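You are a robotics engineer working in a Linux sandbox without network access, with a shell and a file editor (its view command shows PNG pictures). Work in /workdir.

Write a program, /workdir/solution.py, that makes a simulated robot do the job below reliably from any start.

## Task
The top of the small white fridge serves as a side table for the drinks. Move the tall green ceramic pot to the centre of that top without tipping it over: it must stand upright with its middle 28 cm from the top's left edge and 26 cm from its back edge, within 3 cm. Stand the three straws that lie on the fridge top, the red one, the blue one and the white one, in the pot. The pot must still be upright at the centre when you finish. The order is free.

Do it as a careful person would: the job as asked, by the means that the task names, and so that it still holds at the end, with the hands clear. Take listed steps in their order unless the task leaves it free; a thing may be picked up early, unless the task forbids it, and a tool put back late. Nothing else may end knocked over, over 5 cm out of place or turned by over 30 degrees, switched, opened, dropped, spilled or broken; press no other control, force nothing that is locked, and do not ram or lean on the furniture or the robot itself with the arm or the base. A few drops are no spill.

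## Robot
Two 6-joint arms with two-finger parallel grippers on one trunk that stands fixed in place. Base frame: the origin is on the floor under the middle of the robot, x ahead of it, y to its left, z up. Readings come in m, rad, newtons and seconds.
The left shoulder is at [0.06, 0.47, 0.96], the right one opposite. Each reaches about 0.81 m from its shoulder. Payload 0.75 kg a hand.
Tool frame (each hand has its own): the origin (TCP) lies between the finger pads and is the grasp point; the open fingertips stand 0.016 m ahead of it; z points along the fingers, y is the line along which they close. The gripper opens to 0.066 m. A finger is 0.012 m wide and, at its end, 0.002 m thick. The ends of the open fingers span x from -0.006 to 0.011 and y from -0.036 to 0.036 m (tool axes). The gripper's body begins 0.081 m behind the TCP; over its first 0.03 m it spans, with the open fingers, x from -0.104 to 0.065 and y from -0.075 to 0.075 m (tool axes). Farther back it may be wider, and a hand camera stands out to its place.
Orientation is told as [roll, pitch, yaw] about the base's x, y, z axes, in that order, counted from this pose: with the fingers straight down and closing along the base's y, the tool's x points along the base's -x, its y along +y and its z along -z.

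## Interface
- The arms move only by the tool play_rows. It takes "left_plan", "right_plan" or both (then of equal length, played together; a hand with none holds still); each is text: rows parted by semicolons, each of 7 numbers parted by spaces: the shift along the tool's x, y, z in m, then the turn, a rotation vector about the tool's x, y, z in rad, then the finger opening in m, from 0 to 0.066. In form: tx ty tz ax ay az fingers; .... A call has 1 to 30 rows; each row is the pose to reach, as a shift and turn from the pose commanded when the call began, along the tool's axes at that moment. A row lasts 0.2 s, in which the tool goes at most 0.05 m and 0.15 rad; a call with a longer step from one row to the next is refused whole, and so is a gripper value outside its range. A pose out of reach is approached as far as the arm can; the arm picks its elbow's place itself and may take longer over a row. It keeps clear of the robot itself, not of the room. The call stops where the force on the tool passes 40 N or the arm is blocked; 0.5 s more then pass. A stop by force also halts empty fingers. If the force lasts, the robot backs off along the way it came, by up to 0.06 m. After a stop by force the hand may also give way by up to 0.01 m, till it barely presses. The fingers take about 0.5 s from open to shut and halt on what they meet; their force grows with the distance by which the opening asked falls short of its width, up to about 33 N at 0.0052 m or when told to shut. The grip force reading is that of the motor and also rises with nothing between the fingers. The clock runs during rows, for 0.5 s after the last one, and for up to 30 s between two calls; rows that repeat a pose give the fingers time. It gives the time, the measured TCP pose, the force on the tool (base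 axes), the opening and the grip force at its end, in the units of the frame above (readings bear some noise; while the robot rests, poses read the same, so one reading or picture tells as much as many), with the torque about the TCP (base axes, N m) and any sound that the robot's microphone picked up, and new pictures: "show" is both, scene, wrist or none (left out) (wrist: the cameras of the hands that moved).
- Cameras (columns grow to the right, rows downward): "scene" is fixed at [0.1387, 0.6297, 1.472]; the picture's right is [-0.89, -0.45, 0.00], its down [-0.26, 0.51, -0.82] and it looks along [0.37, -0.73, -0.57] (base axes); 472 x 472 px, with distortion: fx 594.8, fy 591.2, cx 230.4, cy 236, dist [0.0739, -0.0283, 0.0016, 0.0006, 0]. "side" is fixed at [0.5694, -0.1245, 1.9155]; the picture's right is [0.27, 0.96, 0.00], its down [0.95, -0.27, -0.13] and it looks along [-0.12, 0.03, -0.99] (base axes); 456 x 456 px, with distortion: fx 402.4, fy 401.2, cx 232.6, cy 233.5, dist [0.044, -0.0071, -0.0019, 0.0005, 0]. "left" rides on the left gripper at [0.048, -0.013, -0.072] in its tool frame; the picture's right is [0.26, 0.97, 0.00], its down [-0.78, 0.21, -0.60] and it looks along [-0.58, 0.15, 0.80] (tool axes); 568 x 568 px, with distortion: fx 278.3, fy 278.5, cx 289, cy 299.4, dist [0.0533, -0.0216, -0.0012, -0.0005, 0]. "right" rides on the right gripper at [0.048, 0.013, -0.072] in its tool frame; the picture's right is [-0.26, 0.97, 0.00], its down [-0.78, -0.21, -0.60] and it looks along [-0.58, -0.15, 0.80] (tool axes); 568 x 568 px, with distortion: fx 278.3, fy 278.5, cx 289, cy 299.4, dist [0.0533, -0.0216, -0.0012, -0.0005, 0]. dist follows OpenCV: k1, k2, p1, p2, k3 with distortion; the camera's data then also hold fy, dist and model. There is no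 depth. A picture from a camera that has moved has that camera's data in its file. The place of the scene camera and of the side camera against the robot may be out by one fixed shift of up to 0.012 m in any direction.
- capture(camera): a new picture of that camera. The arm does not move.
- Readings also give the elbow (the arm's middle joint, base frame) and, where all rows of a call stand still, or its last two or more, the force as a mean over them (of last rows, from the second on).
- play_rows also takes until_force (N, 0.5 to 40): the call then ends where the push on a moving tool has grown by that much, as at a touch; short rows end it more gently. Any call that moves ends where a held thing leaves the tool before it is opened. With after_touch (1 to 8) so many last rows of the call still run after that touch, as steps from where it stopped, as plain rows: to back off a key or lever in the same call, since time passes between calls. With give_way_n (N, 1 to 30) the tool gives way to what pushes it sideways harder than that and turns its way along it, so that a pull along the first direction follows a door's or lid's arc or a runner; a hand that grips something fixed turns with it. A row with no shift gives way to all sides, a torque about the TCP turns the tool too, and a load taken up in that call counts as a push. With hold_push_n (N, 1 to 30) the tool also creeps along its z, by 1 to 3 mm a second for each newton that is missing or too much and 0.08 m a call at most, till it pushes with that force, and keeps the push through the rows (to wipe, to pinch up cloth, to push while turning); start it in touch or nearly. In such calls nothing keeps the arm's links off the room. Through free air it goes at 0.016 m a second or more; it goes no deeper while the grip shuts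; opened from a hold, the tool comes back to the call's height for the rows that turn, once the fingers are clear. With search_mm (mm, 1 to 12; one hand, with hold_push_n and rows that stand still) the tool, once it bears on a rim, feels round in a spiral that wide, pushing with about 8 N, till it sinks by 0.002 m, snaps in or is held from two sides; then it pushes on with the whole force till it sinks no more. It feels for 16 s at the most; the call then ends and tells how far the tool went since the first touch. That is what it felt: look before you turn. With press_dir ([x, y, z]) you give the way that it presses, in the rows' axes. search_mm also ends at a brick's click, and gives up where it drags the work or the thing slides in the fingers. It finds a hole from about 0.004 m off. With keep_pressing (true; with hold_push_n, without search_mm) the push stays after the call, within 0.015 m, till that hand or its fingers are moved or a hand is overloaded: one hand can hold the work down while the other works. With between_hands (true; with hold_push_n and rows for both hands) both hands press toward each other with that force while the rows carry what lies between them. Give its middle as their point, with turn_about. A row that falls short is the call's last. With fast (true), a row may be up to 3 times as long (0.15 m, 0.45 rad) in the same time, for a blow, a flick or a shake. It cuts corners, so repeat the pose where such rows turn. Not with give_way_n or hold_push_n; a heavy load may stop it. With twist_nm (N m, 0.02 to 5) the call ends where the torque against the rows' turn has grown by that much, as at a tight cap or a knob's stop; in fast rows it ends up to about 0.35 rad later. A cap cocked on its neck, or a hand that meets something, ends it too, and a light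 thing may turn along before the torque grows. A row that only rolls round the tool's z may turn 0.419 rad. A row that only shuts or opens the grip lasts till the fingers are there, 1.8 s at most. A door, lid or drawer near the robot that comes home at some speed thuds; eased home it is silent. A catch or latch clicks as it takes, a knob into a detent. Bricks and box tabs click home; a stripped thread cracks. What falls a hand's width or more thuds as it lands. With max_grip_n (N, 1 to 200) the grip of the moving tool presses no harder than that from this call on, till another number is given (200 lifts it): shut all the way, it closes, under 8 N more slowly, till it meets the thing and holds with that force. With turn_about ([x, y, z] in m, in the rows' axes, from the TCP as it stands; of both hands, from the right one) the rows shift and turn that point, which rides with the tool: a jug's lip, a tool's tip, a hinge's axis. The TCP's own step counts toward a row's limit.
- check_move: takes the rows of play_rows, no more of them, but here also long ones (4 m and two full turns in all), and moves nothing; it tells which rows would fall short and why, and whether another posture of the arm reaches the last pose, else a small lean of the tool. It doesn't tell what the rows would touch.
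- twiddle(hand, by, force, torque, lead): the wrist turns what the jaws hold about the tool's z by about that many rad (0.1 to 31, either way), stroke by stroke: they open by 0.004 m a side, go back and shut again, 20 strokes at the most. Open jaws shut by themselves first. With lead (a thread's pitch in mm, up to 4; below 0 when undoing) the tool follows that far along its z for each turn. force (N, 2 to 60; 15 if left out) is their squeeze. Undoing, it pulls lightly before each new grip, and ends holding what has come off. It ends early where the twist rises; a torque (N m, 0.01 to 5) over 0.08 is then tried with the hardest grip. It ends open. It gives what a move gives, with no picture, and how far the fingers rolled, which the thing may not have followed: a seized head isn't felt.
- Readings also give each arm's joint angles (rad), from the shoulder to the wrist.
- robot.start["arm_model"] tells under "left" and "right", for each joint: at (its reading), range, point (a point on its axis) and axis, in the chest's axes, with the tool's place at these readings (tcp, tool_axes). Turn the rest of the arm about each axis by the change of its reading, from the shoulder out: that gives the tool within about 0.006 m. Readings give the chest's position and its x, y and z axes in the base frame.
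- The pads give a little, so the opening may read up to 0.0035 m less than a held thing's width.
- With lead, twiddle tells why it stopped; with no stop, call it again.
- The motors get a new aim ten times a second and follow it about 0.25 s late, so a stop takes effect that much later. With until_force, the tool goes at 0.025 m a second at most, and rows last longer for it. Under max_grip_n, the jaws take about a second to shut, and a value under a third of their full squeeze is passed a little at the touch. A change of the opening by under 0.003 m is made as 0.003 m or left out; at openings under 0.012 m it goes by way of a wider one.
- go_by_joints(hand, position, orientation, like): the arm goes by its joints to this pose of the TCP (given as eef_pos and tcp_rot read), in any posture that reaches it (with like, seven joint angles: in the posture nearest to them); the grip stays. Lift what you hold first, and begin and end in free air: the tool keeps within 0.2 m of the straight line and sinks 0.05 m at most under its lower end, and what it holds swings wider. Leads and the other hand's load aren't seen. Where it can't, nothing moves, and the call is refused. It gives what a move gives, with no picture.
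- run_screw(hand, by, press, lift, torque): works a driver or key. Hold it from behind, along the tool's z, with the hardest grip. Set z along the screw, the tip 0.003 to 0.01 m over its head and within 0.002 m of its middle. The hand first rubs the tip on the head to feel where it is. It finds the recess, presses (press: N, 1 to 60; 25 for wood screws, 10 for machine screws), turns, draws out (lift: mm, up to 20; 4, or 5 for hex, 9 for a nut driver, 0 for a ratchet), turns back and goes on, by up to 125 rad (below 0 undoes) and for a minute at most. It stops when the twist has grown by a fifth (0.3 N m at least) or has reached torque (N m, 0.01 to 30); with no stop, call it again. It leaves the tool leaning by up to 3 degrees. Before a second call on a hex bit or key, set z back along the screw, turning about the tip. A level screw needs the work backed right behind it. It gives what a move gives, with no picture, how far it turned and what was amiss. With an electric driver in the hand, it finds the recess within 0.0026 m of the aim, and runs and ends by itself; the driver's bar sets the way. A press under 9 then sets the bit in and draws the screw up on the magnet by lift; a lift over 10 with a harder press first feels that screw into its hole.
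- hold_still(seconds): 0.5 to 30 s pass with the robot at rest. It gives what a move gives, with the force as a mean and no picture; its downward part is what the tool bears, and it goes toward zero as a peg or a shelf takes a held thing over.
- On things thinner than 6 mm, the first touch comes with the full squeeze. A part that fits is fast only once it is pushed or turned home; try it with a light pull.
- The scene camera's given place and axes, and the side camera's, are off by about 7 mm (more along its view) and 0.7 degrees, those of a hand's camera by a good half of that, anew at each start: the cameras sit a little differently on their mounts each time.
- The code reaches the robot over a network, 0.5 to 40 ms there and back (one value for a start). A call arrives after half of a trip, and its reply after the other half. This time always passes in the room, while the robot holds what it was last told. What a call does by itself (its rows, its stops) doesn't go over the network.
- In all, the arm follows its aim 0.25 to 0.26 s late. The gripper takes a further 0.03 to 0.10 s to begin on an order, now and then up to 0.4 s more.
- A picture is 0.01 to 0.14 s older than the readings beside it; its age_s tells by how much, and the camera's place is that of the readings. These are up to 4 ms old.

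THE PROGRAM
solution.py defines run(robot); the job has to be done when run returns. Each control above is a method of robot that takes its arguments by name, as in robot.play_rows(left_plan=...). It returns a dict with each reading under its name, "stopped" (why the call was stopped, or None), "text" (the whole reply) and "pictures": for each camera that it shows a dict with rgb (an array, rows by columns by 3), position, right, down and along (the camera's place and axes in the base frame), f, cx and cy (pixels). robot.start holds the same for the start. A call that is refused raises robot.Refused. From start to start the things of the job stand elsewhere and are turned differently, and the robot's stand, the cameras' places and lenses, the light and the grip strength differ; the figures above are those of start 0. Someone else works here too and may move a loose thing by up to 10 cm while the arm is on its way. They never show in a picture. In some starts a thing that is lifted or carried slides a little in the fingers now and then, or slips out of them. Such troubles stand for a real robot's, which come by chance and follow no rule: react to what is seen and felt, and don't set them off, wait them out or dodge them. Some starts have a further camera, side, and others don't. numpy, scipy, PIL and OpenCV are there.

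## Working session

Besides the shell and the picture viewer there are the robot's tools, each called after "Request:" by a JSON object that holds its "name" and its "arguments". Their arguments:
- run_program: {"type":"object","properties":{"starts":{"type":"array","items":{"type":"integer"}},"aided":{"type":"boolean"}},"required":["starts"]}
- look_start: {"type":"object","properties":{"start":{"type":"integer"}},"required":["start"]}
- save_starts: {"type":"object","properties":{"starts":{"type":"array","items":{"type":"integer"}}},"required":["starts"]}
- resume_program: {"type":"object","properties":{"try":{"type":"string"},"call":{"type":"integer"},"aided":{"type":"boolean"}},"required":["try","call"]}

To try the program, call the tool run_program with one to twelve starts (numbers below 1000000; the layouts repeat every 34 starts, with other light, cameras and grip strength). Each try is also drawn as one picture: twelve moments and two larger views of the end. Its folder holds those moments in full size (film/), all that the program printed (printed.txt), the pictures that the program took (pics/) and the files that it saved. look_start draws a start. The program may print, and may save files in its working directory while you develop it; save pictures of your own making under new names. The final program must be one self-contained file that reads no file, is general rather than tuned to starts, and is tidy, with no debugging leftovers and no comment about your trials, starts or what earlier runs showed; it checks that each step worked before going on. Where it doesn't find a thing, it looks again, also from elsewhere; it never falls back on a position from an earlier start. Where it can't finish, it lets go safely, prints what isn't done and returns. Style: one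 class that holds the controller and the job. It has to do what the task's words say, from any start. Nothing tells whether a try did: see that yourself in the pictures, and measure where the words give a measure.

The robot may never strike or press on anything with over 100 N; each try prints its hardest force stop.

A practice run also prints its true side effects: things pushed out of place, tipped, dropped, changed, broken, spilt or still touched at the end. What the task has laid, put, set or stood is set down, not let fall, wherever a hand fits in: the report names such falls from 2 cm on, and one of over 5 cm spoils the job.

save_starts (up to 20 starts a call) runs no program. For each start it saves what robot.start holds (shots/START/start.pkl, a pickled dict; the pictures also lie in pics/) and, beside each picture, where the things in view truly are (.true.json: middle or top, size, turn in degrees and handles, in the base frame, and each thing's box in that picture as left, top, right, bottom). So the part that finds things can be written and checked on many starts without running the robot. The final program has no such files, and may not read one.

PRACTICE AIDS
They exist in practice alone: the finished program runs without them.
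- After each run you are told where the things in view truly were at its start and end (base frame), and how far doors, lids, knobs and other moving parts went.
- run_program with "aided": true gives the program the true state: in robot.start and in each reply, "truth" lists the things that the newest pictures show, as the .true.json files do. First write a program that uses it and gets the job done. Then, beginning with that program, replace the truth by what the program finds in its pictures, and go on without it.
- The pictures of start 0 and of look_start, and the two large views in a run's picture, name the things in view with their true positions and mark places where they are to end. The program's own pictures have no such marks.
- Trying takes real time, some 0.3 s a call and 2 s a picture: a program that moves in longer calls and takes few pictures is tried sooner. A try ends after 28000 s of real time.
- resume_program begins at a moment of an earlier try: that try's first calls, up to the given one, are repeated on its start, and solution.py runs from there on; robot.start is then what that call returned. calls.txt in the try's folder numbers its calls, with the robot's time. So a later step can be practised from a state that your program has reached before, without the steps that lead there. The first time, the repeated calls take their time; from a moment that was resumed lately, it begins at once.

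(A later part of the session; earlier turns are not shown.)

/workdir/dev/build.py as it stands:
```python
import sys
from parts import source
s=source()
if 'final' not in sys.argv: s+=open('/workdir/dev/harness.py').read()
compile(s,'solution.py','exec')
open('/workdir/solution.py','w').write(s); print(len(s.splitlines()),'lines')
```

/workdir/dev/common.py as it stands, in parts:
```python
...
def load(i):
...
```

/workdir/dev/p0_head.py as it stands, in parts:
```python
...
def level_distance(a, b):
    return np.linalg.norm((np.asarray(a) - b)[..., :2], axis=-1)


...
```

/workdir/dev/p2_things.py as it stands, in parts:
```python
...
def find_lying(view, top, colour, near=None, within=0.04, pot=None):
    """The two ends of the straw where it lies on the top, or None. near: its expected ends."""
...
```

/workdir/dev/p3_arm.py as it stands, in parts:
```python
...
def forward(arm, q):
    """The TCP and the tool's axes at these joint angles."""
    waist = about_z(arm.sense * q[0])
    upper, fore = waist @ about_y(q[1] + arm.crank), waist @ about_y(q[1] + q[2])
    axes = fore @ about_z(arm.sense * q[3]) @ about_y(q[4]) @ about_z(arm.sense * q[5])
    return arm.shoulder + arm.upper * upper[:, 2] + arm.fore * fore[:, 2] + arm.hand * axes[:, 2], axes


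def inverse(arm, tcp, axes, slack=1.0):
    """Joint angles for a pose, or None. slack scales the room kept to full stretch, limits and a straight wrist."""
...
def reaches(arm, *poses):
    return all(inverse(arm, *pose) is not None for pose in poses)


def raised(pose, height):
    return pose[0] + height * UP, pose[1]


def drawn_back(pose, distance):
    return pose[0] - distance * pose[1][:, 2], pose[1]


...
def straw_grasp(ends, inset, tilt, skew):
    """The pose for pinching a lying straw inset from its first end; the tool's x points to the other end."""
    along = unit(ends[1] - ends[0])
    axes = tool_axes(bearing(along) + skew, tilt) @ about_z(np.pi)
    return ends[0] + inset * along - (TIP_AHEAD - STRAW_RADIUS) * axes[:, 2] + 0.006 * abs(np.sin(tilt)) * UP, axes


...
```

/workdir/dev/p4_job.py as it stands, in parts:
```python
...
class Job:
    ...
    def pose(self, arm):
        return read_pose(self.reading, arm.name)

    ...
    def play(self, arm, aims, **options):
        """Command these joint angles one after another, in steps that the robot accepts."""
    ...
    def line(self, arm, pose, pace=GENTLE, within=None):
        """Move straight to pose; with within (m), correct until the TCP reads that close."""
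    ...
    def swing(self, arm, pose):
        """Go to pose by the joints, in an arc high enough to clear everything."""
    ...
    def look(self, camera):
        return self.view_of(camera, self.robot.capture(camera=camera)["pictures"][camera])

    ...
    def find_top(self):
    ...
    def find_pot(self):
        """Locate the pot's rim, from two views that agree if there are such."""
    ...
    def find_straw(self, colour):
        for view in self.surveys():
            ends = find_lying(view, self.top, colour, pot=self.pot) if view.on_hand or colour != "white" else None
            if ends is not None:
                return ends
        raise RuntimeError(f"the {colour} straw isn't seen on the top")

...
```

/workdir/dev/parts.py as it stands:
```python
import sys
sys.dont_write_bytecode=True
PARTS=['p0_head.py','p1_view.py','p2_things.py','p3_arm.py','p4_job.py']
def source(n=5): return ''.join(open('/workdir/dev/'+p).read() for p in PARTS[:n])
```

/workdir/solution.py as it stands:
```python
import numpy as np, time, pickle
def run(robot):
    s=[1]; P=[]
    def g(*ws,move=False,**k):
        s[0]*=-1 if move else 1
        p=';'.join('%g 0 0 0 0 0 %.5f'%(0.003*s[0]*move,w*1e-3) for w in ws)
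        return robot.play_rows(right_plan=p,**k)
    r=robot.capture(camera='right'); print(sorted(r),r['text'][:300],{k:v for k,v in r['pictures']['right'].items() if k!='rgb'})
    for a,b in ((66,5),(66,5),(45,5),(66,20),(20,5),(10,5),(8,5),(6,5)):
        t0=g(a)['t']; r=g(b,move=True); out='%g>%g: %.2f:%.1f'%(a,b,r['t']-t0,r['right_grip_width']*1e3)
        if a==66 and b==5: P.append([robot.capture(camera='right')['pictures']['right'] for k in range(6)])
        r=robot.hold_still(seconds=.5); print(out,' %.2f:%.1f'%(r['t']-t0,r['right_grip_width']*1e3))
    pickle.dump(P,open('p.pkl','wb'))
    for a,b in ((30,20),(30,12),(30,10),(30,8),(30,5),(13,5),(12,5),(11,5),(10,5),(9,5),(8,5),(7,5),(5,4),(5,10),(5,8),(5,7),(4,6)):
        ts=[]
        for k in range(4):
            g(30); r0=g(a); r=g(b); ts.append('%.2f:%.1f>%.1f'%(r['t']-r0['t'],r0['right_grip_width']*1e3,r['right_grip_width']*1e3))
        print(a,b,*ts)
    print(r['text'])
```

```bash
cd /workdir/dev; cat > exp5.py <<'E'

def _run(self):
    self.find_top(); self.find_pot(); arm=self.right; out=[]
    def order(*ws):
        r=self.robot.play_rows(right_plan=';'.join('0 0 0 0 0 0 %.5f'%(w*1e-3) for w in ws)); self.reading=r; arm.opening=ws[-1]*1e-3
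        return r['right_grip_width']*1e3,r['right_grasp_force'],'!' if r['stopped'] else ''
    def flat():
        r=self.robot.capture(camera='right'); p=self.pose(arm)[0]
        t=min((t for t in r['truth'] if t['name']=='straw'),key=lambda t:abs(t['centre'][1]-p[1]))
        return t['foot_top_z'][0]<.8495,'%d-%d'%tuple(np.round(np.array(t['foot_top_z'])*1e3-850))
    for k in range(3): order(*[14,5.5]*8)
    def down(step): self.play(arm,[inverse(arm,*raised(forward(arm,arm.aim),-step),slack=0)]); return self.pose(arm)[0][2]
    for colour,M in zip(('white','blue','red'),STEPS):
        ends=self.find_straw(colour); ends=ends[np.argsort(ends[:,0])]
        style=next((.04,t,k) for t,k in ((.05,0),(.1,0),(.15,0),(.2,0),(.3,-.1)) if k or reaches(arm,straw_grasp(ends,.04,t,k),drawn_back(straw_grasp(ends,.04,t,k),.1)))
        arm.opening = WIDE_OPEN
        self.swing(arm, drawn_back(straw_grasp(ends, *style), 0.10))
        for distance in (0.035, 0.012):
            seen = find_lying(self.look(arm.name), self.top, colour, ends, 0.04 if distance > 0.02 else 0.02, self.pot)
            if seen is not None and level_distance(seen.mean(0),ends.mean(0))<.03: ends=seen
            grasp = straw_grasp(ends, *style)
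            arm.opening = 0.045 if distance > 0.02 else 0.024
            self.line(arm, raised(grasp, distance), within=0.003)
        zs=[self.pose(arm)[0][2]]
        while len(zs)<40:
            zs.append(down(.003 if zs[-1]>.872 else .001))
            if len(zs)>3 and zs[-1]<.8695 and zs[-3]-zs[-1]<.0005: break
        z0=zs[-1]
        self.line(arm,raised(self.pose(arm),.012)); z=self.pose(arm)[0][2]
        for k in range(50):
            z=down(.003 if z>z0+.006 else .0007)
            if z<z0+.0015: break
        s='%s tilt %.2f M=%g z0=%.1f z=%.1f\n '%(colour,style[1],M,z0*1e3-860,z*1e3-860); last=5.7
        def frac(w): return np.exp(2j*np.pi*w)
        for k in range(90):
            order(8.5); m=order(15)[0]; L=last-.1-((last-.1-2*m)%2)
            if L<last-.6: continue
            ms=[m]+[order(a)[0] for a in (20,26,17,23)]; e=np.angle(np.mean(frac(np.array(ms))))/2/np.pi
            if M<12: 
                m=order(M)[0]; e2=(2*e)%1
                if False: pass
            else: m=order(M)[0]
            L=last-.05-((last-.05-2*e)%2)
            if L<last-.45: continue
            w,f,st=order(L); f1=flat(); order(15); f2=flat(); last=L
            s+=' [%.1f L%.2f>%.1f/%.1f%s %s %s]'%(m,L,w,f,st,f1[1],f2[1])
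            if f2[0] or f<.3 and L<4.6 or L<2.8: break
        out.append(s+' z=%.1f'%(self.pose(arm)[0][2]*1e3-860)); order(20)
        self.line(arm, drawn_back(raised(self.pose(arm), 0.03), 0.07))
    print('\n'.join(out))
Job.run=_run
STEPS=(13,30,12)
E
python3 -B build.py; cat exp5.py >> ../solution.py
```

```text
992 lines
```

Request:
{"name": "run_program", "arguments": {"starts": [16,1,5,2], "aided": true}}

```text
start 16: the program ran to its end; ended at 320 s after 297 calls; force stops 0; side effects: long straw broken; long straw broken; picture: runs/016_start16/film.png
truly, at the start (base frame, m): straw cup middle [0.574, 0.108, 0.898], turned -101.0 degrees; fridge top top [0.6, -0.01, 0.85], turned -90.0 degrees; straw middle [0.578, -0.1, 0.853], turned -90.0 degrees; straw cup top [0.574, 0.108, 0.859], turned -101.0 degrees; straw middle [0.578, -0.17, 0.853], turned -90.0 degrees; straw middle [0.598, -0.24, 0.853], turned -90.0 degrees; sponge middle [0.402, 0.621, 0.926]; dish brush middle [0.38, 0.46, 0.93], turned -85.0 degrees; dish cloth middle [0.572, 0.488, 0.911], its own corners [[0.445, 0.606, 0.913], [0.452, 0.369, 0.911], [0.692, 0.375, 0.911], [0.684, 0.612, 0.911]], 100% lying open
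truly, at the end (base frame, m): straw cup middle [0.574, 0.108, 0.898], turned -101.0 degrees; fridge top top [0.6, -0.01, 0.85], turned -90.0 degrees; straw middle [0.578, -0.092, 0.852], turned -89.0 degrees; straw cup top [0.574, 0.108, 0.859], turned -101.0 degrees; straw middle [0.578, -0.164, 0.853], turned -88.0 degrees; straw middle [0.599, -0.233, 0.852], turned -89.0 degrees; sponge middle [0.402, 0.621, 0.926]; dish brush middle [0.38, 0.46, 0.93], turned -85.0 degrees; dish cloth middle [0.572, 0.488, 0.911], its own corners [[0.445, 0.606, 0.913], [0.452, 0.369, 0.911], [0.692, 0.375, 0.911], [0.684, 0.612, 0.911]], 100% lying open
truly, parts that move: spray bottle trigger turns from 0 (shut) to 20 (open) degrees: -0 at the start, -0 to -0 on the way, -0 at the end
white tilt 0.05 M=13 z0=9.2 z=9.3
  [12.8 L5.48>5.6/0.1 -2-5 -1-5] z=6.8
blue tilt 0.05 M=30 z0=7.3 z=8.0
  [29.7 L5.44>5.8/0.5 -1-6 -1-7] z=7.1
red tilt 0.20 M=12 z0=6.9 z=6.9
  [11.7 L5.40>5.8/0.9 0-7 0-6] [12.2 L4.96>5.2/1.4 0-6 0-6] [12.2 L4.56>5.0/1.5 -1-6 -2-5] z=7.2
calls 297 t 320.0

start 1: the program ran to its end; ended at 458 s after 469 calls; force stops 0; side effects: long straw broken; picture: runs/016_start1/film.png
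truly, at the start (base frame, m): straw cup middle [0.411, -0.057, 0.898], turned 155.0 degrees; fridge top top [0.6, -0.06, 0.85], turned -90.0 degrees; straw middle [0.578, -0.15, 0.853], turned -90.0 degrees; straw cup top [0.411, -0.057, 0.859], turned 155.0 degrees; straw middle [0.578, -0.22, 0.853], turned -90.0 degrees; straw middle [0.598, -0.29, 0.853], turned -90.0 degrees; dish brush middle [0.38, 0.41, 0.93], turned -85.0 degrees
truly, at the end (base frame, m): straw cup middle [0.411, -0.057, 0.898], turned 155.0 degrees; fridge top top [0.6, -0.06, 0.85], turned -90.0 degrees; straw middle [0.579, -0.15, 0.853], turned -90.0 degrees; straw cup top [0.411, -0.057, 0.859], turned 155.0 degrees; straw middle [0.579, -0.207, 0.852], turned 91.0 degrees; straw middle [0.597, -0.294, 0.853], turned -95.0 degrees; dish brush middle [0.38, 0.41, 0.93], turned -85.0 degrees; dish cloth middle [0.572, 0.438, 0.911], its own corners [[0.444, 0.556, 0.913], [0.452, 0.319, 0.911], [0.692, 0.325, 0.911], [0.684, 0.562, 0.911]], 100% lying open
truly, parts that move: spray bottle trigger turns from 0 (shut) to 20 (open) degrees: -0 at the start, -0 to -0 on the way, -0 at the end
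white tilt 0.05 M=13 z0=7.1 z=8.4
  [12.5 L5.32>5.5/0.4 -1-6 0-6] [13.3 L4.96>5.2/1.9 -1-6 0-6] z=7.1
blue tilt 0.05 M=30 z0=7.6 z=8.2
  [29.9 L5.35>4.7/0.1 -2-5 -2-5] z=7.4
red tilt 0.05 M=12 z0=8.0 z=8.8
  [11.7 L5.40>5.7/1.1 0-7 0-6] [11.7 L5.12>6.0/0.1 -1-7 -1-7] z=12.7
calls 469 t 458.5

start 5: the program ran to its end; ended at 517 s after 480 calls; force stops 0; side effects: long straw broken; picture: runs/016_start5/film.png
truly, at the start (base frame, m): straw cup middle [0.592, 0.115, 0.898], turned -171.0 degrees; fridge top top [0.6, -0.06, 0.85], turned -90.0 degrees; straw middle [0.578, -0.15, 0.853], turned -90.0 degrees; straw cup top [0.592, 0.115, 0.859], turned -171.0 degrees; straw middle [0.578, -0.22, 0.853], turned -90.0 degrees; straw middle [0.598, -0.29, 0.853], turned -90.0 degrees; sponge middle [0.402, 0.571, 0.926]; dish brush middle [0.38, 0.41, 0.93], turned -85.0 degrees; dish cloth middle [0.572, 0.438, 0.911], its own corners [[0.444, 0.556, 0.913], [0.452, 0.319, 0.911], [0.692, 0.325, 0.911], [0.684, 0.562, 0.911]], 100% lying open
truly, at the end (base frame, m): straw cup middle [0.592, 0.115, 0.898], turned -171.0 degrees; fridge top top [0.6, -0.06, 0.85], turned -90.0 degrees; straw middle [0.579, -0.15, 0.852], turned -88.0 degrees; straw cup top [0.592, 0.115, 0.859], turned -171.0 degrees; straw middle [0.579, -0.198, 0.853], turned -87.0 degrees; straw middle [0.598, -0.289, 0.853], turned -95.0 degrees; dish brush middle [0.38, 0.41, 0.93], turned -85.0 degrees; dish cloth middle [0.572, 0.438, 0.911], its own corners [[0.444, 0.556, 0.913], [0.452, 0.319, 0.911], [0.692, 0.325, 0.911], [0.684, 0.562, 0.911]], 100% lying open
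truly, parts that move: spray bottle trigger turns from 0 (shut) to 20 (open) degrees: -0 at the start, -0 to -0 on the way, -0 at the end
white tilt 0.05 M=13 z0=6.0 z=7.3
  [12.6 L5.56>5.5/0.6 -1-7 -1-7] z=6.8
blue tilt 0.05 M=30 z0=6.4 z=7.3
  [29.7 L5.47>5.3/0.6 0-6 0-6] [30.4 L5.04>5.1/1.7 -1-7 0-6] [30.1 L4.63>4.8/1.8 -1-7 -1-6] z=7.0
red tilt 0.05 M=12 z0=6.2 z=6.3
  [11.7 L5.56>5.7/1.0 0-6 0-6] [11.5 L5.23>5.5/1.3 0-6 0-6] [12.4 L4.96>5.3/1.8 0-6 0-6] [12.2 L4.63>5.1/1.8 0-6 0-6] [12.2 L4.47>3.7/0.0 -2-5 -2-5] z=6.8
calls 480 t 517.1

start 2: the program ran to its end; ended at 590 s after 628 calls; force stops 0; side effects: long straw broken; long straw broken; picture: runs/016_start2/film.png
truly, at the start (base frame, m): straw cup middle [0.541, -0.004, 0.898], turned -81.0 degrees; fridge top top [0.6, -0.06, 0.85], turned -90.0 degrees; straw middle [0.578, -0.15, 0.853], turned -90.0 degrees; straw cup top [0.541, -0.004, 0.859], turned -81.0 degrees; straw middle [0.578, -0.22, 0.853], turned -90.0 degrees; straw middle [0.598, -0.29, 0.853], turned -90.0 degrees; sponge middle [0.402, 0.571, 0.926]; dish brush middle [0.38, 0.41, 0.93], turned -85.0 degrees; dish cloth middle [0.572, 0.438, 0.911], its own corners [[0.445, 0.556, 0.913], [0.452, 0.319, 0.911], [0.692, 0.325, 0.911], [0.684, 0.562, 0.911]], 100% lying open
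truly, at the end (base frame, m): straw cup middle [0.541, -0.004, 0.898], turned -81.0 degrees; fridge top top [0.6, -0.06, 0.85], turned -90.0 degrees; straw middle [0.579, -0.149, 0.853], turned -92.0 degrees; straw cup top [0.541, -0.004, 0.859], turned -81.0 degrees; straw middle [0.579, -0.213, 0.852], turned -89.0 degrees; straw middle [0.598, -0.288, 0.852], turned -90.0 degrees; sponge middle [0.402, 0.571, 0.926]; dish brush middle [0.38, 0.41, 0.93], turned -85.0 degrees; dish cloth middle [0.572, 0.438, 0.911], its own corners [[0.445, 0.556, 0.913], [0.452, 0.319, 0.911], [0.692, 0.325, 0.911], [0.684, 0.562, 0.911]], 100% lying open
truly, parts that move: spray bottle trigger turns from 0 (shut) to 20 (open) degrees: -0 at the start, -0 to -0 on the way, -0 at the end
white tilt 0.05 M=13 z0=6.1 z=7.3
  [13.3 L5.45>5.2/1.5 0-6 0-6] [13.3 L5.08>5.2/1.3 -1-6 0-6] [13.6 L4.80>4.6/0.1 -2-5 -2-5] z=6.4
blue tilt 0.05 M=30 z0=6.6 z=8.0
  [29.9 L5.60>5.2/0.2 -1-5 -1-5] z=6.5
red tilt 0.05 M=12 z0=7.1 z=8.5
  [11.9 L5.60>5.8/0.2 0-7 0-6] z=12.9
calls 628 t 590.0
```

```bash
cd /workdir/dev; for r in 007_start2 008_start2 010_start1 010_start12 010_start5; do echo == $r; head -c 1500 ../runs/$r/printed.txt; done; cat exp1.py; ls ../runs/007_start2
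```

```text
== 007_start2
['stopped', 'text', 't', 'left_eef_pos', 'left_tcp_rot', 'left_force', 'left_moment', 'left_grip_width', 'left_grasp_force', 'left_joint angles', 'left_elbow', 'right_eef_pos', 'right_tcp_rot', 'right_force', 'right_moment', 'right_grip_width', 'right_grasp_force', 'right_joint angles', 'right_elbow', "right joints allow a turn about the tool's z of", 'chest position', 'chest axes', 'pictures', 'arm_model']
(0.016,) {} 54.7 0.0159 0.1 [0.5317, -0.283, 0.8669] None
(0.012,) {} 56.0 0.0125 0.5 [0.5315, -0.2813, 0.8668] None
(0.009,) {} 56.7 0.0093 1.5 [0.5314, -0.2807, 0.8667] None
(0.006,) {} 57.6 0.0064 1.2 [0.5315, -0.2812, 0.8667] None
(0.012,) {} 58.3 0.0125 0.1 [0.5317, -0.2832, 0.8667] None
(0.005,) {} 59.2 0.0055 1.1 [0.5316, -0.2818, 0.8666] None
(0.005,) {} 59.9 0.0052 1.2 [0.5316, -0.2818, 0.8666] None
(0.012,) {} 60.9 0.0119 0.1 [0.5319, -0.2838, 0.8667] None
(0.0045,) {} 61.8 0.0052 3.4 [0.5316, -0.2825, 0.8668] None
(0.0045,) {} 62.5 0.0052 2.6 [0.5316, -0.2824, 0.8668] None
(0.012,) {} 63.2 0.0116 0.0 [0.5319, -0.2843, 0.8668] None
(0.004,) {} 64.1 0.0046 3.5 [0.5316, -0.2827, 0.8667] None
(0.004,) {} 64.8 0.0046 3.9 [0.5316, -0.2827, 0.8667] None
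(0.012,) {} 65.8 0.0113 0.1 [0.5317, -0.2848, 0.8666] None
(0.0035,) {} 66.7 0.0043 4.4 [0.5317, -0.2837, 0.8666] None
(0.0035,) {} 67.4 0.0043 4.5 [0.5317, -0.2837, 0.8665] None
(0.012,) {} 68.3 0.0119 0.0 [0.5319, -0.2856, 0.8666] None
(0.003,) {} 69.7 0.0032 1.2 [0.5316, -0.2833, 0.8668] stopped in row 1 (right hand)== 008_start2
(0.018, 0.014, 0.011) {} 55.2 0.0113 1.3 [0.5316, -0.2805, 0.8669] [-0.4, 1.8, 6.0] None
(0.007,) {} 55.9 0.0075 0.7 [0.5315, -0.28, 0.8669] [4.5, 3.6, 6.4] None
(0.0035,) {} 57.5 0.0035 0.9 [0.5315, -0.281, 0.8669] [2.3, 1.6, 2.4] stopped in row 1 (right hand): the held thing left the tool; the commanded pose is now the measured one
(0.0035,) {} 58.2 0.0035 1.0 [0.5315, -0.2809, 0.8669] [2.5, 1.4, 1.7] None
(0.0035, 0.0035, 0.0035, 0.0035, 0.0035, 0.0035) {} 60.0 0.0035 0.6 [0.5196, -0.283, 0.9101] [-1.5, -0.6, -9.5] None
(0.0035,) {} 60.7 0.0035 0.6 [0.5197, -0.2828, 0.9105] [-1.4, -1.9, -8.7] None
== 010_start1
white N=5 z=0.8670 up: 0.5 2.7 |  1.8/19.2(3.0)  0.0/23.1(3.9)  0.0/4.6(3.9)  0.0/18.6(3.8)  0.0/19.4(3.7)  0.0/19.8(3.9)
blue N=3.5 z=0.8672 up: 0.3 1.3 |  2.6/10.4(1.4)  0.0/14.5(2.7) FLAT [0.848, 0.855]
red N=7 z=0.8673 up: 0.9 |  2.1/12.3(1.6)  0.0/17.3(4.1)  0.0/5.9(4.0)  0.0/19.6(4.0)  0.0/3.9(4.0)  0.0/3.7(4.0)
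calls 107 t 133.3
== 010_start12
white N=5 z=0.8650 up: 0.2 1.1 |  0.0/6.5(1.4)  0.0/19.3(1.4)  0.0/19.1(1.3)  0.0/18.9(1.2)  0.0/19.3(1.2)  0.0/1.1(1.2)
blue N=3.5 z=0.8661 up: 0.1 0.4 0.5 2.2 | STOP  0.0/5.8(2.8)  0.0/18.7(3.2)  0.0/19.3(3.1) FLAT [0.848, 0.855]
red N=7 z=0.8661 up: 0.2 0.3 1.3 |  1.6/7.8(1.6)  1.3/19.4(1.8)  0.0/14.4(3.5) FLAT [0.848, 0.855]
calls 107 t 137.9
== 010_start5
white N=5 z=0.8662 up: 0.1 0.4 0.7 |  1.2/33.5(1.1)  1.8/7.2(1.4)  1.2/32.7(1.6)  0.0/15.3(3.4) FLAT [0.848, 0.855]
blue N=3.5 z=0.8665 up: 0.2 0.4 0.5 0.3 0.7 |  1.8/31.3(1.6)  0.0/16.1(3.8)  0.0/19.2(4.3)  0.0/19.5(4.3)  0.0/19.4(4.2)  0.0/19.4(4.0)
red N=7 z=0.8665 up: 0.2 0.9 |  1.4/17.5(1.7)  1.6/11.7(1.6) FLAT [0.849, 0.855]
calls 94 t 123.5

_forces=iter([3,5,8])
def _pick(self, arm, colour, ends, style):
    arm.opening = WIDE_OPEN
    self.swing(arm, drawn_back(straw_grasp(ends, *style), 0.10))
    for distance in (0.035, 0.012):
        ends = find_lying(self.look(arm.name), self.top, colour, ends, 0.04 if distance > 0.02 else 0.02, self.pot)
        grasp = straw_grasp(ends, *style)
        arm.opening = 0.045 if distance > 0.02 else 0.024
        self.line(arm, raised(grasp, distance), within=0.003)
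    self.touch_down(arm, grasp[0][2])
    z0=self.pose(arm)[0][2]; g=(np.r_[grasp[0][:2],z0],grasp[1])
    self.line(arm, raised(g,.014)); self.line(arm, raised(g,.007),SLOW)
    for k in range(8):
        d=self.pose(arm)[0][2]-z0; print('   over',round(d*1e3,1),self.pose(arm)[0],self.reading['right_force'])
        if d<.0013: break
        self.play(arm,[inverse(arm,*raised(forward(arm,arm.aim),-min(.003,d-.0008)),slack=0)])
    f=next(_forces)
    self.grip(arm, 0.0, max_grip_n=f); print('FORCE',f,self.reading['t'])
    self.grip(arm, 0.0); print(self.reading['t'])
    tcp, axes = self.pose(arm)
    held = (ends - [0, 0, grasp[0][2] - tcp[2]] - tcp) @ axes
    arm.load, arm.held = "straw", held * [1, 0, 1]
    self.line(arm, drawn_back(raised(self.pose(arm), 0.03), 0.07))
Job.pick_straw=_pick
calls.txt
film
film.png
printed.txt
solution.py
```

```bash
cd /workdir/dev; cat > gs.py <<'E'
import pickle,sys,numpy as np
L=pickle.load(open(f'/workdir/runs/{sys.argv[1]}/log.pkl','rb'))['log']; a,b=int(sys.argv[2]),int(sys.argv[3]); t=0
for l in L:
    if l[0]!='call': continue
    r=l[4]
    if a<=l[1]<=b:
        if l[2]=='play_rows':
            w=float(l[3]['right_plan'].split()[-1])*1e3; p=np.array(r['right_eef_pos'])*1e3
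            print('#%d %.1f>%.1f/%.1f dt%.1f y%.1f z%.1f F%s'%(l[1],w,r['right_grip_width']*1e3,r['right_grasp_force'],r['t']-t,p[1],p[2]-860,r['right_force']))
        elif 'truth' in r:
            s=min((s for s in r['truth'] if s['name']=='straw'),key=lambda s:abs(s['centre'][1]*1e3-p[1])); print('   #%d'%l[1],s['centre'],s['yaw'],s['foot_top_z'])
    t=r.get('t',t)
E
python3 -B - <<'E'
import pickle
for run in ('013_start16','013_start1','013_start5','016_start16','016_start2','016_start1','016_start5'):
    L=pickle.load(open(f'/workdir/runs/{run}/log.pkl','rb'))['log']; seen=0; s=''
    for l in L:
        if l[0]=='call' and l[2]=='capture':
            n=sum(t['name']=='straw' and t['centre'][2]<.8525 for t in l[4]['truth'])
            if n>seen: s+=' #%d'%l[1]; seen=n
    print(run,s)
E
```

```text
013_start16  #44 #138 #201
013_start1  #57 #138 #215
013_start5  #59 #132 #219
016_start16  #113 #295
016_start2  #252 #316
016_start1  #384
016_start5  #476
```

```bash
cd /workdir/dev; python3 -B gs.py 013_start16 26 44; echo; python3 -B gs.py 013_start16 130 138; echo;  python3 -B gs.py 013_start16 192 201; echo; python3 -B gs.py 016_start16 288 295; echo; python3 -B gs.py 016_start2 268 316 | cut -c1-60 | awk 'NR<14 || NR>38'
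```

```text
#26 20.0>19.6/0.0 dt0.7 y-233.8 z7.7 F[3.7, 0.7, 6.3]
#27 20.0>19.6/0.1 dt0.7 y-233.7 z6.7 F[2.9, 0.7, 6.0]
#28 20.0>19.4/0.0 dt0.8 y-233.7 z6.5 F[2.0, 1.7, 9.4]
#29 20.0>19.4/0.1 dt0.7 y-233.6 z6.5 F[1.5, 1.1, 11.0]
#30 10.0>10.6/1.2 dt0.9 y-232.2 z6.6 F[-4.6, -1.0, 6.0]
#31 6.2>6.1/0.1 dt1.4 y-232.3 z6.4 F[-1.3, 1.4, 8.9]
#32 10.0>9.9/0.0 dt1.7 y-232.6 z6.6 F[5.7, 1.6, 2.1]
#33 6.1>5.8/0.0 dt1.3 y-232.6 z6.7 F[-4.4, -3.6, -0.9]
#34 10.0>9.5/0.1 dt1.1 y-233.1 z7.0 F[5.2, 2.5, 1.3]
#35 6.0>6.7/0.1 dt1.2 y-232.9 z7.0 F[2.0, 0.3, 1.8]
#36 10.0>9.4/0.1 dt1.2 y-233.3 z7.1 F[-0.9, -2.1, 0.4]
#37 5.9>6.5/0.1 dt1.2 y-232.8 z7.0 F[-8.3, -5.1, -2.1]
#38 10.0>10.4/0.0 dt1.7 y-233.2 z7.0 F[5.9, 2.7, 1.1]
#39 5.8>5.6/0.0 dt0.9 y-233.1 z7.0 F[-0.6, 0.3, -0.9]
#40 10.0>9.2/0.1 dt0.9 y-233.6 z7.0 F[6.4, 1.2, 1.9]
#41 5.7>5.9/0.0 dt1.2 y-233.3 z7.0 F[1.6, -0.3, 1.0]
#42 10.0>10.1/0.1 dt1.3 y-233.2 z6.8 F[-6.7, -3.3, -1.0]
#43 5.6>4.7/0.0 dt1.1 y-232.5 z6.8 F[5.6, 3.9, 1.8]
   #44 [0.598, -0.23, 0.852] 91.0 [0.848, 0.856]

#130 10.0>10.1/0.2 dt0.9 y-163.7 z6.8 F[-7.9, -6.2, -1.7]
#131 5.2>5.0/1.7 dt1.1 y-163.3 z6.9 F[5.7, 3.7, 2.0]
   #132 [0.579, -0.159, 0.853] -88.0 [0.85, 0.856]
#133 10.0>10.1/0.0 dt1.2 y-162.8 z7.0 F[-2.4, -1.2, -1.1]
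#134 5.1>4.9/1.9 dt0.9 y-163.8 z6.9 F[2.7, 0.3, 0.4]
   #135 [0.579, -0.16, 0.853] -88.0 [0.85, 0.856]
#136 10.0>9.9/0.0 dt0.9 y-163.1 z7.0 F[-1.6, -1.3, -1.1]
#137 5.0>4.9/0.1 dt1.5 y-163.4 z6.8 F[-5.5, -4.9, -1.6]
   #138 [0.578, -0.159, 0.852] -88.0 [0.849, 0.855]

#192 10.0>10.1/0.1 dt1.3 y-95.1 z6.8 F[-4.2, -4.1, -0.5]
#193 5.8>5.4/1.5 dt1.3 y-95.0 z6.7 F[1.9, 1.6, 0.2]
   #194 [0.579, -0.092, 0.853] -89.0 [0.849, 0.857]
#195 10.0>10.4/0.0 dt0.8 y-95.5 z6.7 F[-7.4, -7.2, -1.8]
#196 5.7>6.1/0.0 dt1.1 y-96.4 z6.7 F[4.3, 3.1, 0.9]
#197 10.0>10.3/0.1 dt1.6 y-96.3 z6.6 F[1.6, 1.2, -0.7]
#198 5.6>5.9/0.3 dt5.5 y-96.6 z7.5 F[-7.9, -8.1, -0.6]
#199 10.0>10.1/0.1 dt1.6 y-96.5 z7.5 F[3.0, 3.0, 0.1]
#200 5.5>5.0/0.1 dt1.6 y-96.6 z7.3 F[11.7, 10.4, 2.2]
   #201 [0.58, -0.094, 0.852] -89.0 [0.848, 0.855]

#288 26.0>26.3/0.2 dt0.9 y-96.8 z6.9 F[-7.8, -6.1, -2.6]
#289 17.0>17.3/0.1 dt0.9 y-96.9 z6.9 F[4.4, 3.5, 1.4]
#290 23.0>23.2/0.1 dt0.9 y-97.1 z7.1 F[-14.5, -13.6, -3.6]
#291 12.0>12.2/0.0 dt0.9 y-95.6 z7.3 F[8.9, 9.6, 2.8]
#292 4.6>5.0/1.5 dt0.8 y-95.5 z7.3 F[-5.1, -4.7, 0.2]
   #293 [0.579, -0.092, 0.853] -89.0 [0.849, 0.856]
#294 15.0>14.8/0.1 dt1.3 y-95.7 z7.2 F[-8.7, -6.3, -1.8]
   #295 [0.578, -0.092, 0.852] -89.0 [0.848, 0.855]

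#268 24.0>24.1/0.0 dt0.7 y-213.2 z17.4 F[-1.0, -0.2, 4.5]
#269 24.0>24.1/0.1 dt0.7 y-212.8 z14.0 F[0.6, 0.2, 4.7]
#270 24.0>24.1/0.0 dt0.7 y-212.8 z11.1 F[5.3, 2.5, 6.6]
#271 24.0>24.1/0.1 dt0.8 y-212.7 z10.5 F[2.3, 1.4, 5.8]
#272 24.0>24.1/0.0 dt0.7 y-213.1 z8.6 F[-3.9, -2.2, 4.1]
#273 24.0>24.1/0.1 dt0.7 y-213.2 z6.8 F[-6.1, -2.7, 3.9]
#274 24.0>24.1/0.0 dt0.7 y-213.1 z6.7 F[-3.7, -2.3, 4.1]
#275 24.0>24.1/0.0 dt0.7 y-212.5 z6.6 F[4.3, 1.6, 5.8]
#276 24.0>24.1/0.1 dt0.9 y-213.9 z16.4 F[-1.8, -1.6, -9.5]
#277 24.0>24.1/0.0 dt0.8 y-213.5 z17.2 F[0.7, -1.1, -6.0]
#278 24.0>24.1/0.1 dt0.7 y-212.7 z17.7 F[11.9, 6.4, -1.7]
#279 24.0>24.1/0.1 dt0.7 y-212.0 z17.4 F[16.8, 9.5, -1.4]
#280 24.0>24.1/0.0 dt0.7 y-211.9 z15.1 F[18.5, 10.2, 0.5]
#306 23.0>22.9/0.1 dt1.0 y-212.2 z6.9 F[0.9, 1.3, -0.7]
#307 30.0>29.9/0.0 dt0.9 y-212.5 z6.9 F[-3.2, -1.7, -0.7]
#308 8.5>7.8/0.0 dt0.9 y-212.4 z6.8 F[10.5, 5.7, 2.1]
#309 15.0>14.8/0.0 dt0.7 y-212.3 z6.7 F[10.6, 6.0, 3.1]
#310 20.0>19.7/0.1 dt0.9 y-212.4 z6.8 F[-7.7, -3.9, -1.2]
#311 26.0>25.8/0.0 dt0.9 y-212.3 z6.7 F[11.6, 5.6, 2.5]
#312 17.0>16.8/0.1 dt1.0 y-212.2 z6.6 F[10.6, 6.5, 2.8]
#313 23.0>22.9/0.0 dt0.9 y-212.5 z6.5 F[-7.6, -3.3, -1.7]
#314 30.0>29.9/0.0 dt0.9 y-212.5 z6.5 F[8.2, 3.4, 3.1]
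#315 5.6>5.2/0.2 dt1.6 y-212.4 z6.4 F[10.4, 5.9, 3.1]
   #316 [0.579, -0.213, 0.852] -89.0 [0.849, 0.855]
```

```bash
cd /workdir/dev; python3 -B - <<'E'
import pickle,cv2,numpy as np
L=pickle.load(open('/workdir/runs/016_start16/log.pkl','rb'))['log']
caps=[l for l in L if l[0]=='call' and l[2]=='capture'][-4:]
ims=[cv2.resize(l[4]['pictures']['right']['rgb'][120:400,200:400],None,fx=2,fy=2,interpolation=cv2.INTER_CUBIC) for l in caps]
print([l[1] for l in caps]); cv2.imwrite('o.png',np.hstack(ims)[...,::-1])
for run in ('013_start16','013_start1','013_start5','016_start16','016_start2','016_start1','016_start5'):
    L=pickle.load(open(f'/workdir/runs/{run}/log.pkl','rb'))['log']; t=0; w0=66; H={}
    for l in L:
        if l[0]=='call' and 't' in l[4]:
            if l[2]=='play_rows' and 'right_plan' in l[3] and l[3]['right_plan'].count(';')==0 and l[3]['right_plan'].startswith('0 0 0'):
                w=float(l[3]['right_plan'].split()[-1])*1e3
                k='open' if w>w0 else ('close<7' if w<7 else 'close<12' if w<12 else 'close')
                H.setdefault(k,[]).append(l[4]['t']-t)
            t=l[4]['t']; w0=l[4]['right_grip_width']*1e3
    print(run,{k:np.histogram(v,[0,1.05,1.25,1.45,1.65,99])[0].tolist() for k,v in H.items()})
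E
```

```text
[242, 244, 293, 295]
013_start16 {'close<12': [3, 0, 0, 0, 0], 'close<7': [35, 22, 6, 2, 1], 'open': [22, 11, 15, 8, 10]}
013_start1 {'close<12': [3, 0, 0, 0, 0], 'close<7': [17, 39, 6, 2, 2], 'open': [62, 3, 1, 0, 0]}
013_start5 {'close<12': [3, 0, 0, 0, 0], 'close<7': [32, 25, 4, 2, 3], 'open': [29, 16, 16, 3, 2]}
016_start16 {'close<12': [43, 0, 0, 0, 0], 'open': [56, 8, 14, 0, 4], 'close': [19, 0, 0, 0, 0], 'close<7': [2, 1, 0, 0, 2]}
016_start2 {'close<12': [156, 12, 3, 0, 0], 'open': [251, 2, 0, 0, 0], 'close': [45, 1, 0, 0, 0], 'close<7': [3, 0, 0, 1, 1]}
016_start1 {'close<12': [100, 1, 0, 0, 0], 'open': [165, 3, 0, 0, 0], 'close': [35, 1, 0, 0, 0], 'close<7': [2, 0, 0, 2, 1]}
016_start5 {'close<12': [123, 3, 0, 0, 0], 'open': [99, 25, 54, 4, 18], 'close': [27, 1, 0, 0, 0], 'close<7': [8, 0, 1, 0, 0]}
```

View /workdir/dev/o.png

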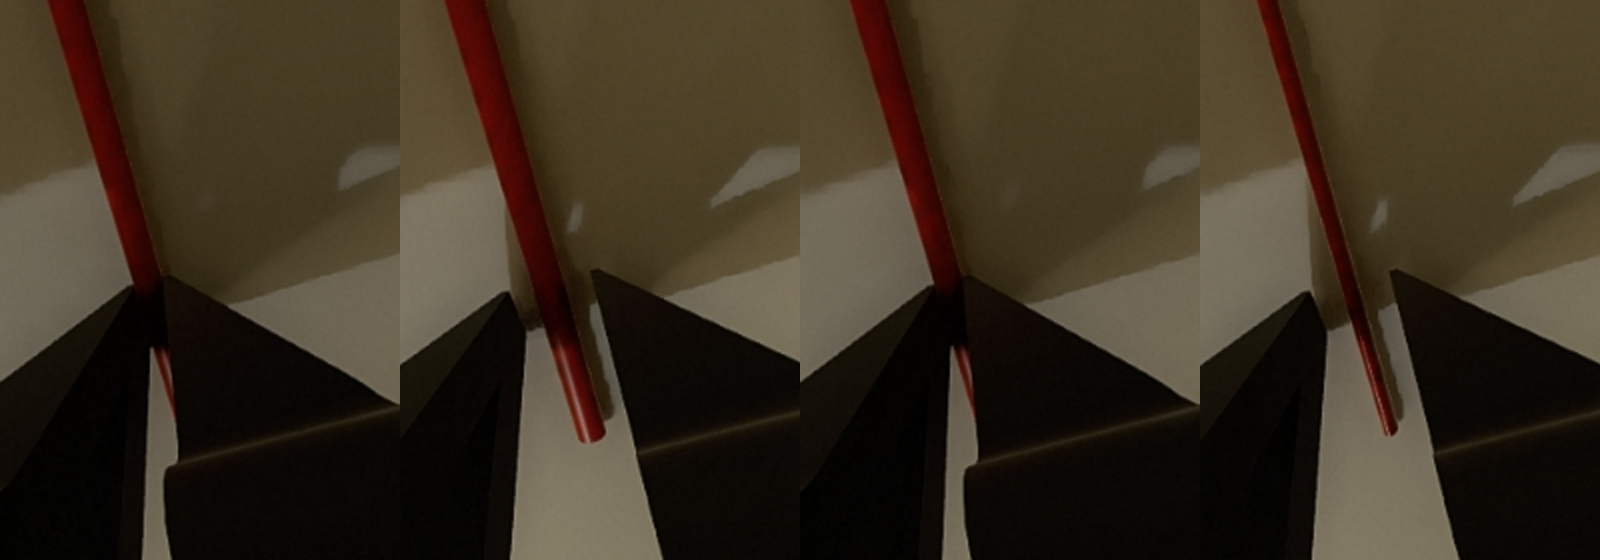

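```bash
cd /workdir/dev; python3 -B - <<'E'
import pickle,numpy as np
for run in ('016_start16','016_start5','016_start1','016_start2','013_start16','013_start1','013_start5'):
    L=pickle.load(open(f'/workdir/runs/{run}/log.pkl','rb'))['log']; t=0; w0=66; H={}; cap=False
    for l in L:
        if l[0]=='call' and l[2]=='capture': cap=True
        if l[0]=='call' and 't' in l[4]:
            if l[2]=='play_rows' and 'right_plan' in l[3] and l[3]['right_plan'].count(';')==0 and l[3]['right_plan'].startswith('0 0 0'):
                w=float(l[3]['right_plan'].split()[-1])*1e3
                k=('%d>%d'%(w0,w) if w0<10 and w>=10 else 'wide' if w>=10 else 'to%d'%w)
                H.setdefault(k,[]).append(l[4]['t']-t)
            t=l[4]['t']; w0=l[4]['right_grip_width']*1e3; cap=False
    print(run,' | '.join('%s n%d %.1f/%.1f/%.1f'%(k,len(v),min(v),np.median(v),max(v)) for k,v in sorted(H.items())))
E
python3 -B gs.py 016_start5 440 478 | cut -c1-44 | paste - - -
```

```text
016_start16 5>15 n5 0.9/1.3/1.4 | 7>15 n19 0.7/0.9/1.8 | 8>15 n16 0.7/0.9/1.4 | 9>15 n8 0.7/0.9/1.7 | to4 n2 0.8/0.8/0.9 | to5 n3 1.2/5.5/5.5 | to8 n43 0.7/0.9/1.0 | wide n53 0.7/0.9/1.8
016_start5 3>15 n1 1.0/1.0/1.0 | 4>15 n1 1.6/1.6/1.6 | 5>15 n7 0.9/1.2/1.8 | 7>15 n20 0.7/1.0/1.7 | 8>15 n79 0.7/1.0/1.8 | 9>15 n27 0.8/1.3/1.8 | to4 n4 0.7/0.9/1.4 | to5 n5 0.7/0.9/1.0 | to8 n126 0.7/0.9/1.2 | wide n93 0.7/1.0/1.8
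016_start1 4>15 n1 1.0/1.0/1.0 | 5>15 n3 0.9/1.0/1.0 | 6>15 n1 0.9/0.9/0.9 | 7>15 n26 0.7/0.9/1.2 | 8>15 n54 0.7/0.9/1.0 | 9>15 n21 0.7/0.9/1.1 | to4 n1 0.7/0.7/0.7 | to5 n4 0.7/1.6/5.5 | to8 n101 0.7/0.9/1.2 | wide n98 0.7/0.9/1.1
016_start2 4>15 n1 0.7/0.7/0.7 | 5>15 n4 0.7/0.9/0.9 | 7>15 n49 0.7/0.9/1.0 | 8>15 n80 0.7/0.9/1.1 | 9>15 n42 0.7/0.9/1.0 | to4 n1 1.7/1.7/1.7 | to5 n4 0.7/0.9/1.6 | to8 n171 0.7/0.9/1.3 | wide n123 0.7/0.9/1.1
013_start16 3>10 n1 1.6/1.6/1.6 | 4>10 n28 0.8/1.2/1.8 | 4>20 n2 1.4/1.6/1.8 | 5>10 n24 0.8/1.2/1.8 | 5>20 n1 0.9/0.9/0.9 | 6>10 n7 0.7/1.6/1.7 | 7>10 n3 1.2/1.6/2.1 | to4 n27 0.7/0.9/1.3 | to5 n30 0.7/1.1/5.5 | to6 n9 0.9/1.1/1.4 | wide n3 0.9/0.9/0.9
013_start1 3>10 n12 0.7/0.9/1.0 | 3>20 n3 0.9/0.9/1.0 | 4>10 n16 0.7/0.9/1.0 | 5>10 n27 0.7/0.9/1.0 | 6>10 n6 0.7/0.9/1.3 | 7>10 n2 1.2/1.2/1.2 | to4 n27 0.9/1.1/1.2 | to5 n30 0.9/1.1/5.5 | to6 n9 0.9/1.2/1.3 | wide n3 0.7/0.9/1.0
013_start5 3>10 n5 1.0/1.4/1.4 | 4>10 n22 0.8/1.0/1.5 | 4>20 n3 1.0/1.2/1.4 | 5>10 n19 0.8/1.0/1.4 | 6>10 n15 0.7/1.2/2.1 | 7>10 n2 1.6/1.6/1.6 | to4 n27 0.7/1.0/1.5 | to5 n30 0.7/1.1/5.5 | to6 n9 0.9/1.1/1.2 | wide n3 0.7/0.9/1.0
#440 8.5>8.5/0.1 dt0.8 y-151.1 z6.6 F[6.1, 4	#441 15.0>14.5/0.1 dt1.3 y-151.6 z6.8 F[7.2,	#442 8.5>8.7/0.1 dt1.0 y-151.4 z6.8 F[3.6, 1
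#443 15.0>14.7/0.0 dt0.9 y-151.7 z6.9 F[-4.4	#444 8.5>9.4/0.2 dt0.9 y-151.7 z7.0 F[-5.8, 	#445 15.0>15.4/0.1 dt0.8 y-151.6 z7.0 F[5.5,
#446 8.5>9.0/0.0 dt0.9 y-151.6 z6.9 F[5.2, 3	#447 15.0>15.0/0.1 dt0.9 y-151.8 z6.9 F[-7.1	#448 8.5>7.8/0.0 dt0.8 y-151.7 z7.0 F[-6.1, 
#449 15.0>15.0/0.1 dt0.9 y-151.7 z6.9 F[5.5,	#450 8.5>7.8/0.1 dt0.9 y-151.7 z6.8 F[5.1, 3	#451 15.0>14.7/0.2 dt1.0 y-152.1 z7.0 F[-8.5
#452 8.5>7.6/0.1 dt0.9 y-151.2 z6.9 F[2.5, 2	#453 15.0>14.5/0.2 dt1.4 y-151.3 z6.9 F[7.4,	#454 8.5>9.2/0.0 dt0.7 y-151.3 z6.8 F[8.2, 4
#455 15.0>15.0/0.1 dt1.4 y-151.8 z6.8 F[6.2,	#456 8.5>8.0/0.0 dt0.9 y-151.5 z6.8 F[5.9, 3	#457 15.0>15.0/0.1 dt0.9 y-152.1 z6.9 F[-7.9
#458 8.5>8.0/0.1 dt1.0 y-151.3 z6.9 F[-6.3, 	#459 15.0>15.0/0.1 dt1.3 y-151.3 z6.9 F[10.6	#460 8.5>7.8/0.0 dt1.0 y-151.3 z6.8 F[7.4, 5
#461 15.0>14.5/0.0 dt1.1 y-151.9 z6.8 F[9.2,	#462 8.5>9.2/0.1 dt0.9 y-151.5 z6.8 F[5.0, 3	#463 15.0>15.4/0.0 dt0.8 y-151.8 z6.9 F[-6.2
#464 8.5>8.7/0.0 dt0.7 y-151.8 z6.9 F[6.0, 3	#465 15.0>14.5/0.1 dt0.9 y-152.0 z6.9 F[5.1,	#466 8.5>9.0/0.0 dt1.0 y-151.1 z6.7 F[12.9, 
#467 15.0>14.5/0.1 dt1.3 y-151.8 z6.8 F[7.6,	#468 8.5>9.2/0.4 dt1.0 y-151.5 z6.8 F[5.4, 2	#469 15.0>15.2/0.0 dt1.3 y-151.9 z6.8 F[8.9,
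#470 20.0>19.8/0.0 dt1.1 y-152.2 z6.9 F[4.8,	#471 26.0>25.3/0.0 dt0.8 y-153.1 z6.9 F[10.9	#472 17.0>17.3/0.1 dt0.9 y-152.2 z6.8 F[0.0,
#473 23.0>23.2/0.1 dt1.0 y-152.2 z6.9 F[-6.6	#474 12.0>12.2/0.1 dt0.7 y-152.1 z6.8 F[5.5,	#475 4.5>3.7/0.0 dt1.4 y-152.1 z6.8 F[-6.1, 
   #476 [0.579, -0.15, 0.852] -88.0 [0.848, 	#477 15.0>14.5/0.1 dt1.0 y-152.0 z6.8 F[5.3,	   #478 [0.579, -0.15, 0.852] -88.0 [0.848, 
```

```bash
cd /workdir/dev; python3 -B - <<'E'
import pickle,numpy as np
for run in ('016_start16','016_start5','016_start1','016_start2','013_start16','013_start1','013_start5'):
    L=[l for l in pickle.load(open(f'/workdir/runs/{run}/log.pkl','rb'))['log'] if l[0]=='call']; flat=set(); t=0; rows=[]
    for l in L:
        r=l[4]
        if l[2]=='play_rows' and 'right_plan' in l[3]:
            rows.append('%.1f>%.1f/%.1f dt%.1f z%.1f'%(float(l[3]['right_plan'].split()[-1])*1e3,r['right_grip_width']*1e3,r['right_grasp_force'],r['t']-t,r['right_eef_pos'][2]*1e3-860))
        t=r.get('t',t)
        n=sum(s['name']=='straw' and s['centre'][2]<.8525 and s['foot_top_z'][0]<.8495 for s in r.get('truth',[]))
        if n>len(flat): flat.add(l[1]); print(run,l[1],l[2],' | '.join(rows[-3:]))
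print(sum('truth' in l[4] for l in L),len(L))
E
```

```text
016_start16 112 play_rows 23.0>22.9/0.2 dt1.4 z7.2 | 13.0>12.8/0.1 dt0.9 z7.1 | 5.5>5.6/0.1 dt1.2 z7.0
016_start16 294 play_rows 12.0>12.2/0.0 dt0.9 z7.3 | 4.6>5.0/1.5 dt0.8 z7.3 | 15.0>14.8/0.1 dt1.3 z7.2
016_start5 475 play_rows 23.0>23.2/0.1 dt1.0 z6.9 | 12.0>12.2/0.1 dt0.7 z6.8 | 4.5>3.7/0.0 dt1.4 z6.8
016_start1 383 play_rows 23.0>23.1/0.0 dt1.0 z7.7 | 30.0>29.9/0.1 dt0.9 z7.7 | 5.3>4.7/0.1 dt1.6 z7.4
016_start2 251 play_rows 23.0>22.6/0.0 dt0.9 z6.2 | 13.0>13.6/0.2 dt0.9 z6.5 | 4.8>4.6/0.1 dt1.7 z6.3
016_start2 315 play_rows 23.0>22.9/0.0 dt0.9 z6.5 | 30.0>29.9/0.0 dt0.9 z6.5 | 5.6>5.2/0.2 dt1.6 z6.4
013_start16 31 play_rows 20.0>19.4/0.1 dt0.7 z6.5 | 10.0>10.6/1.2 dt0.9 z6.6 | 6.2>6.1/0.1 dt1.4 z6.4
013_start16 137 play_rows 5.1>4.9/1.9 dt0.9 z6.9 | 10.0>9.9/0.0 dt0.9 z7.0 | 5.0>4.9/0.1 dt1.5 z6.8
013_start16 200 play_rows 5.6>5.9/0.3 dt5.5 z7.5 | 10.0>10.1/0.1 dt1.6 z7.5 | 5.5>5.0/0.1 dt1.6 z7.3
013_start1 56 play_rows 5.3>5.2/1.1 dt1.1 z6.7 | 10.0>9.6/0.0 dt0.9 z6.8 | 5.2>4.9/0.1 dt1.5 z6.5
013_start1 137 play_rows 5.3>5.5/0.1 dt1.2 z6.5 | 10.0>9.9/0.0 dt0.8 z6.7 | 5.2>4.2/0.1 dt1.4 z6.5
013_start1 214 play_rows 5.4>5.2/0.5 dt1.1 z6.8 | 10.0>9.1/0.1 dt0.8 z6.7 | 5.3>4.7/0.1 dt1.6 z6.7
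013_start5 58 play_rows 5.3>5.1/1.5 dt1.2 z6.4 | 10.0>9.9/0.1 dt0.8 z6.5 | 5.2>4.6/0.1 dt1.8 z6.5
013_start5 131 play_rows 5.4>5.3/1.6 dt0.9 z6.5 | 10.0>10.1/0.1 dt1.0 z6.5 | 5.3>4.6/0.0 dt1.5 z6.5
013_start5 218 play_rows 5.1>5.1/1.9 dt0.9 z6.7 | 10.0>9.9/0.0 dt1.4 z6.8 | 5.0>4.1/0.0 dt1.7 z6.8
248 248
```

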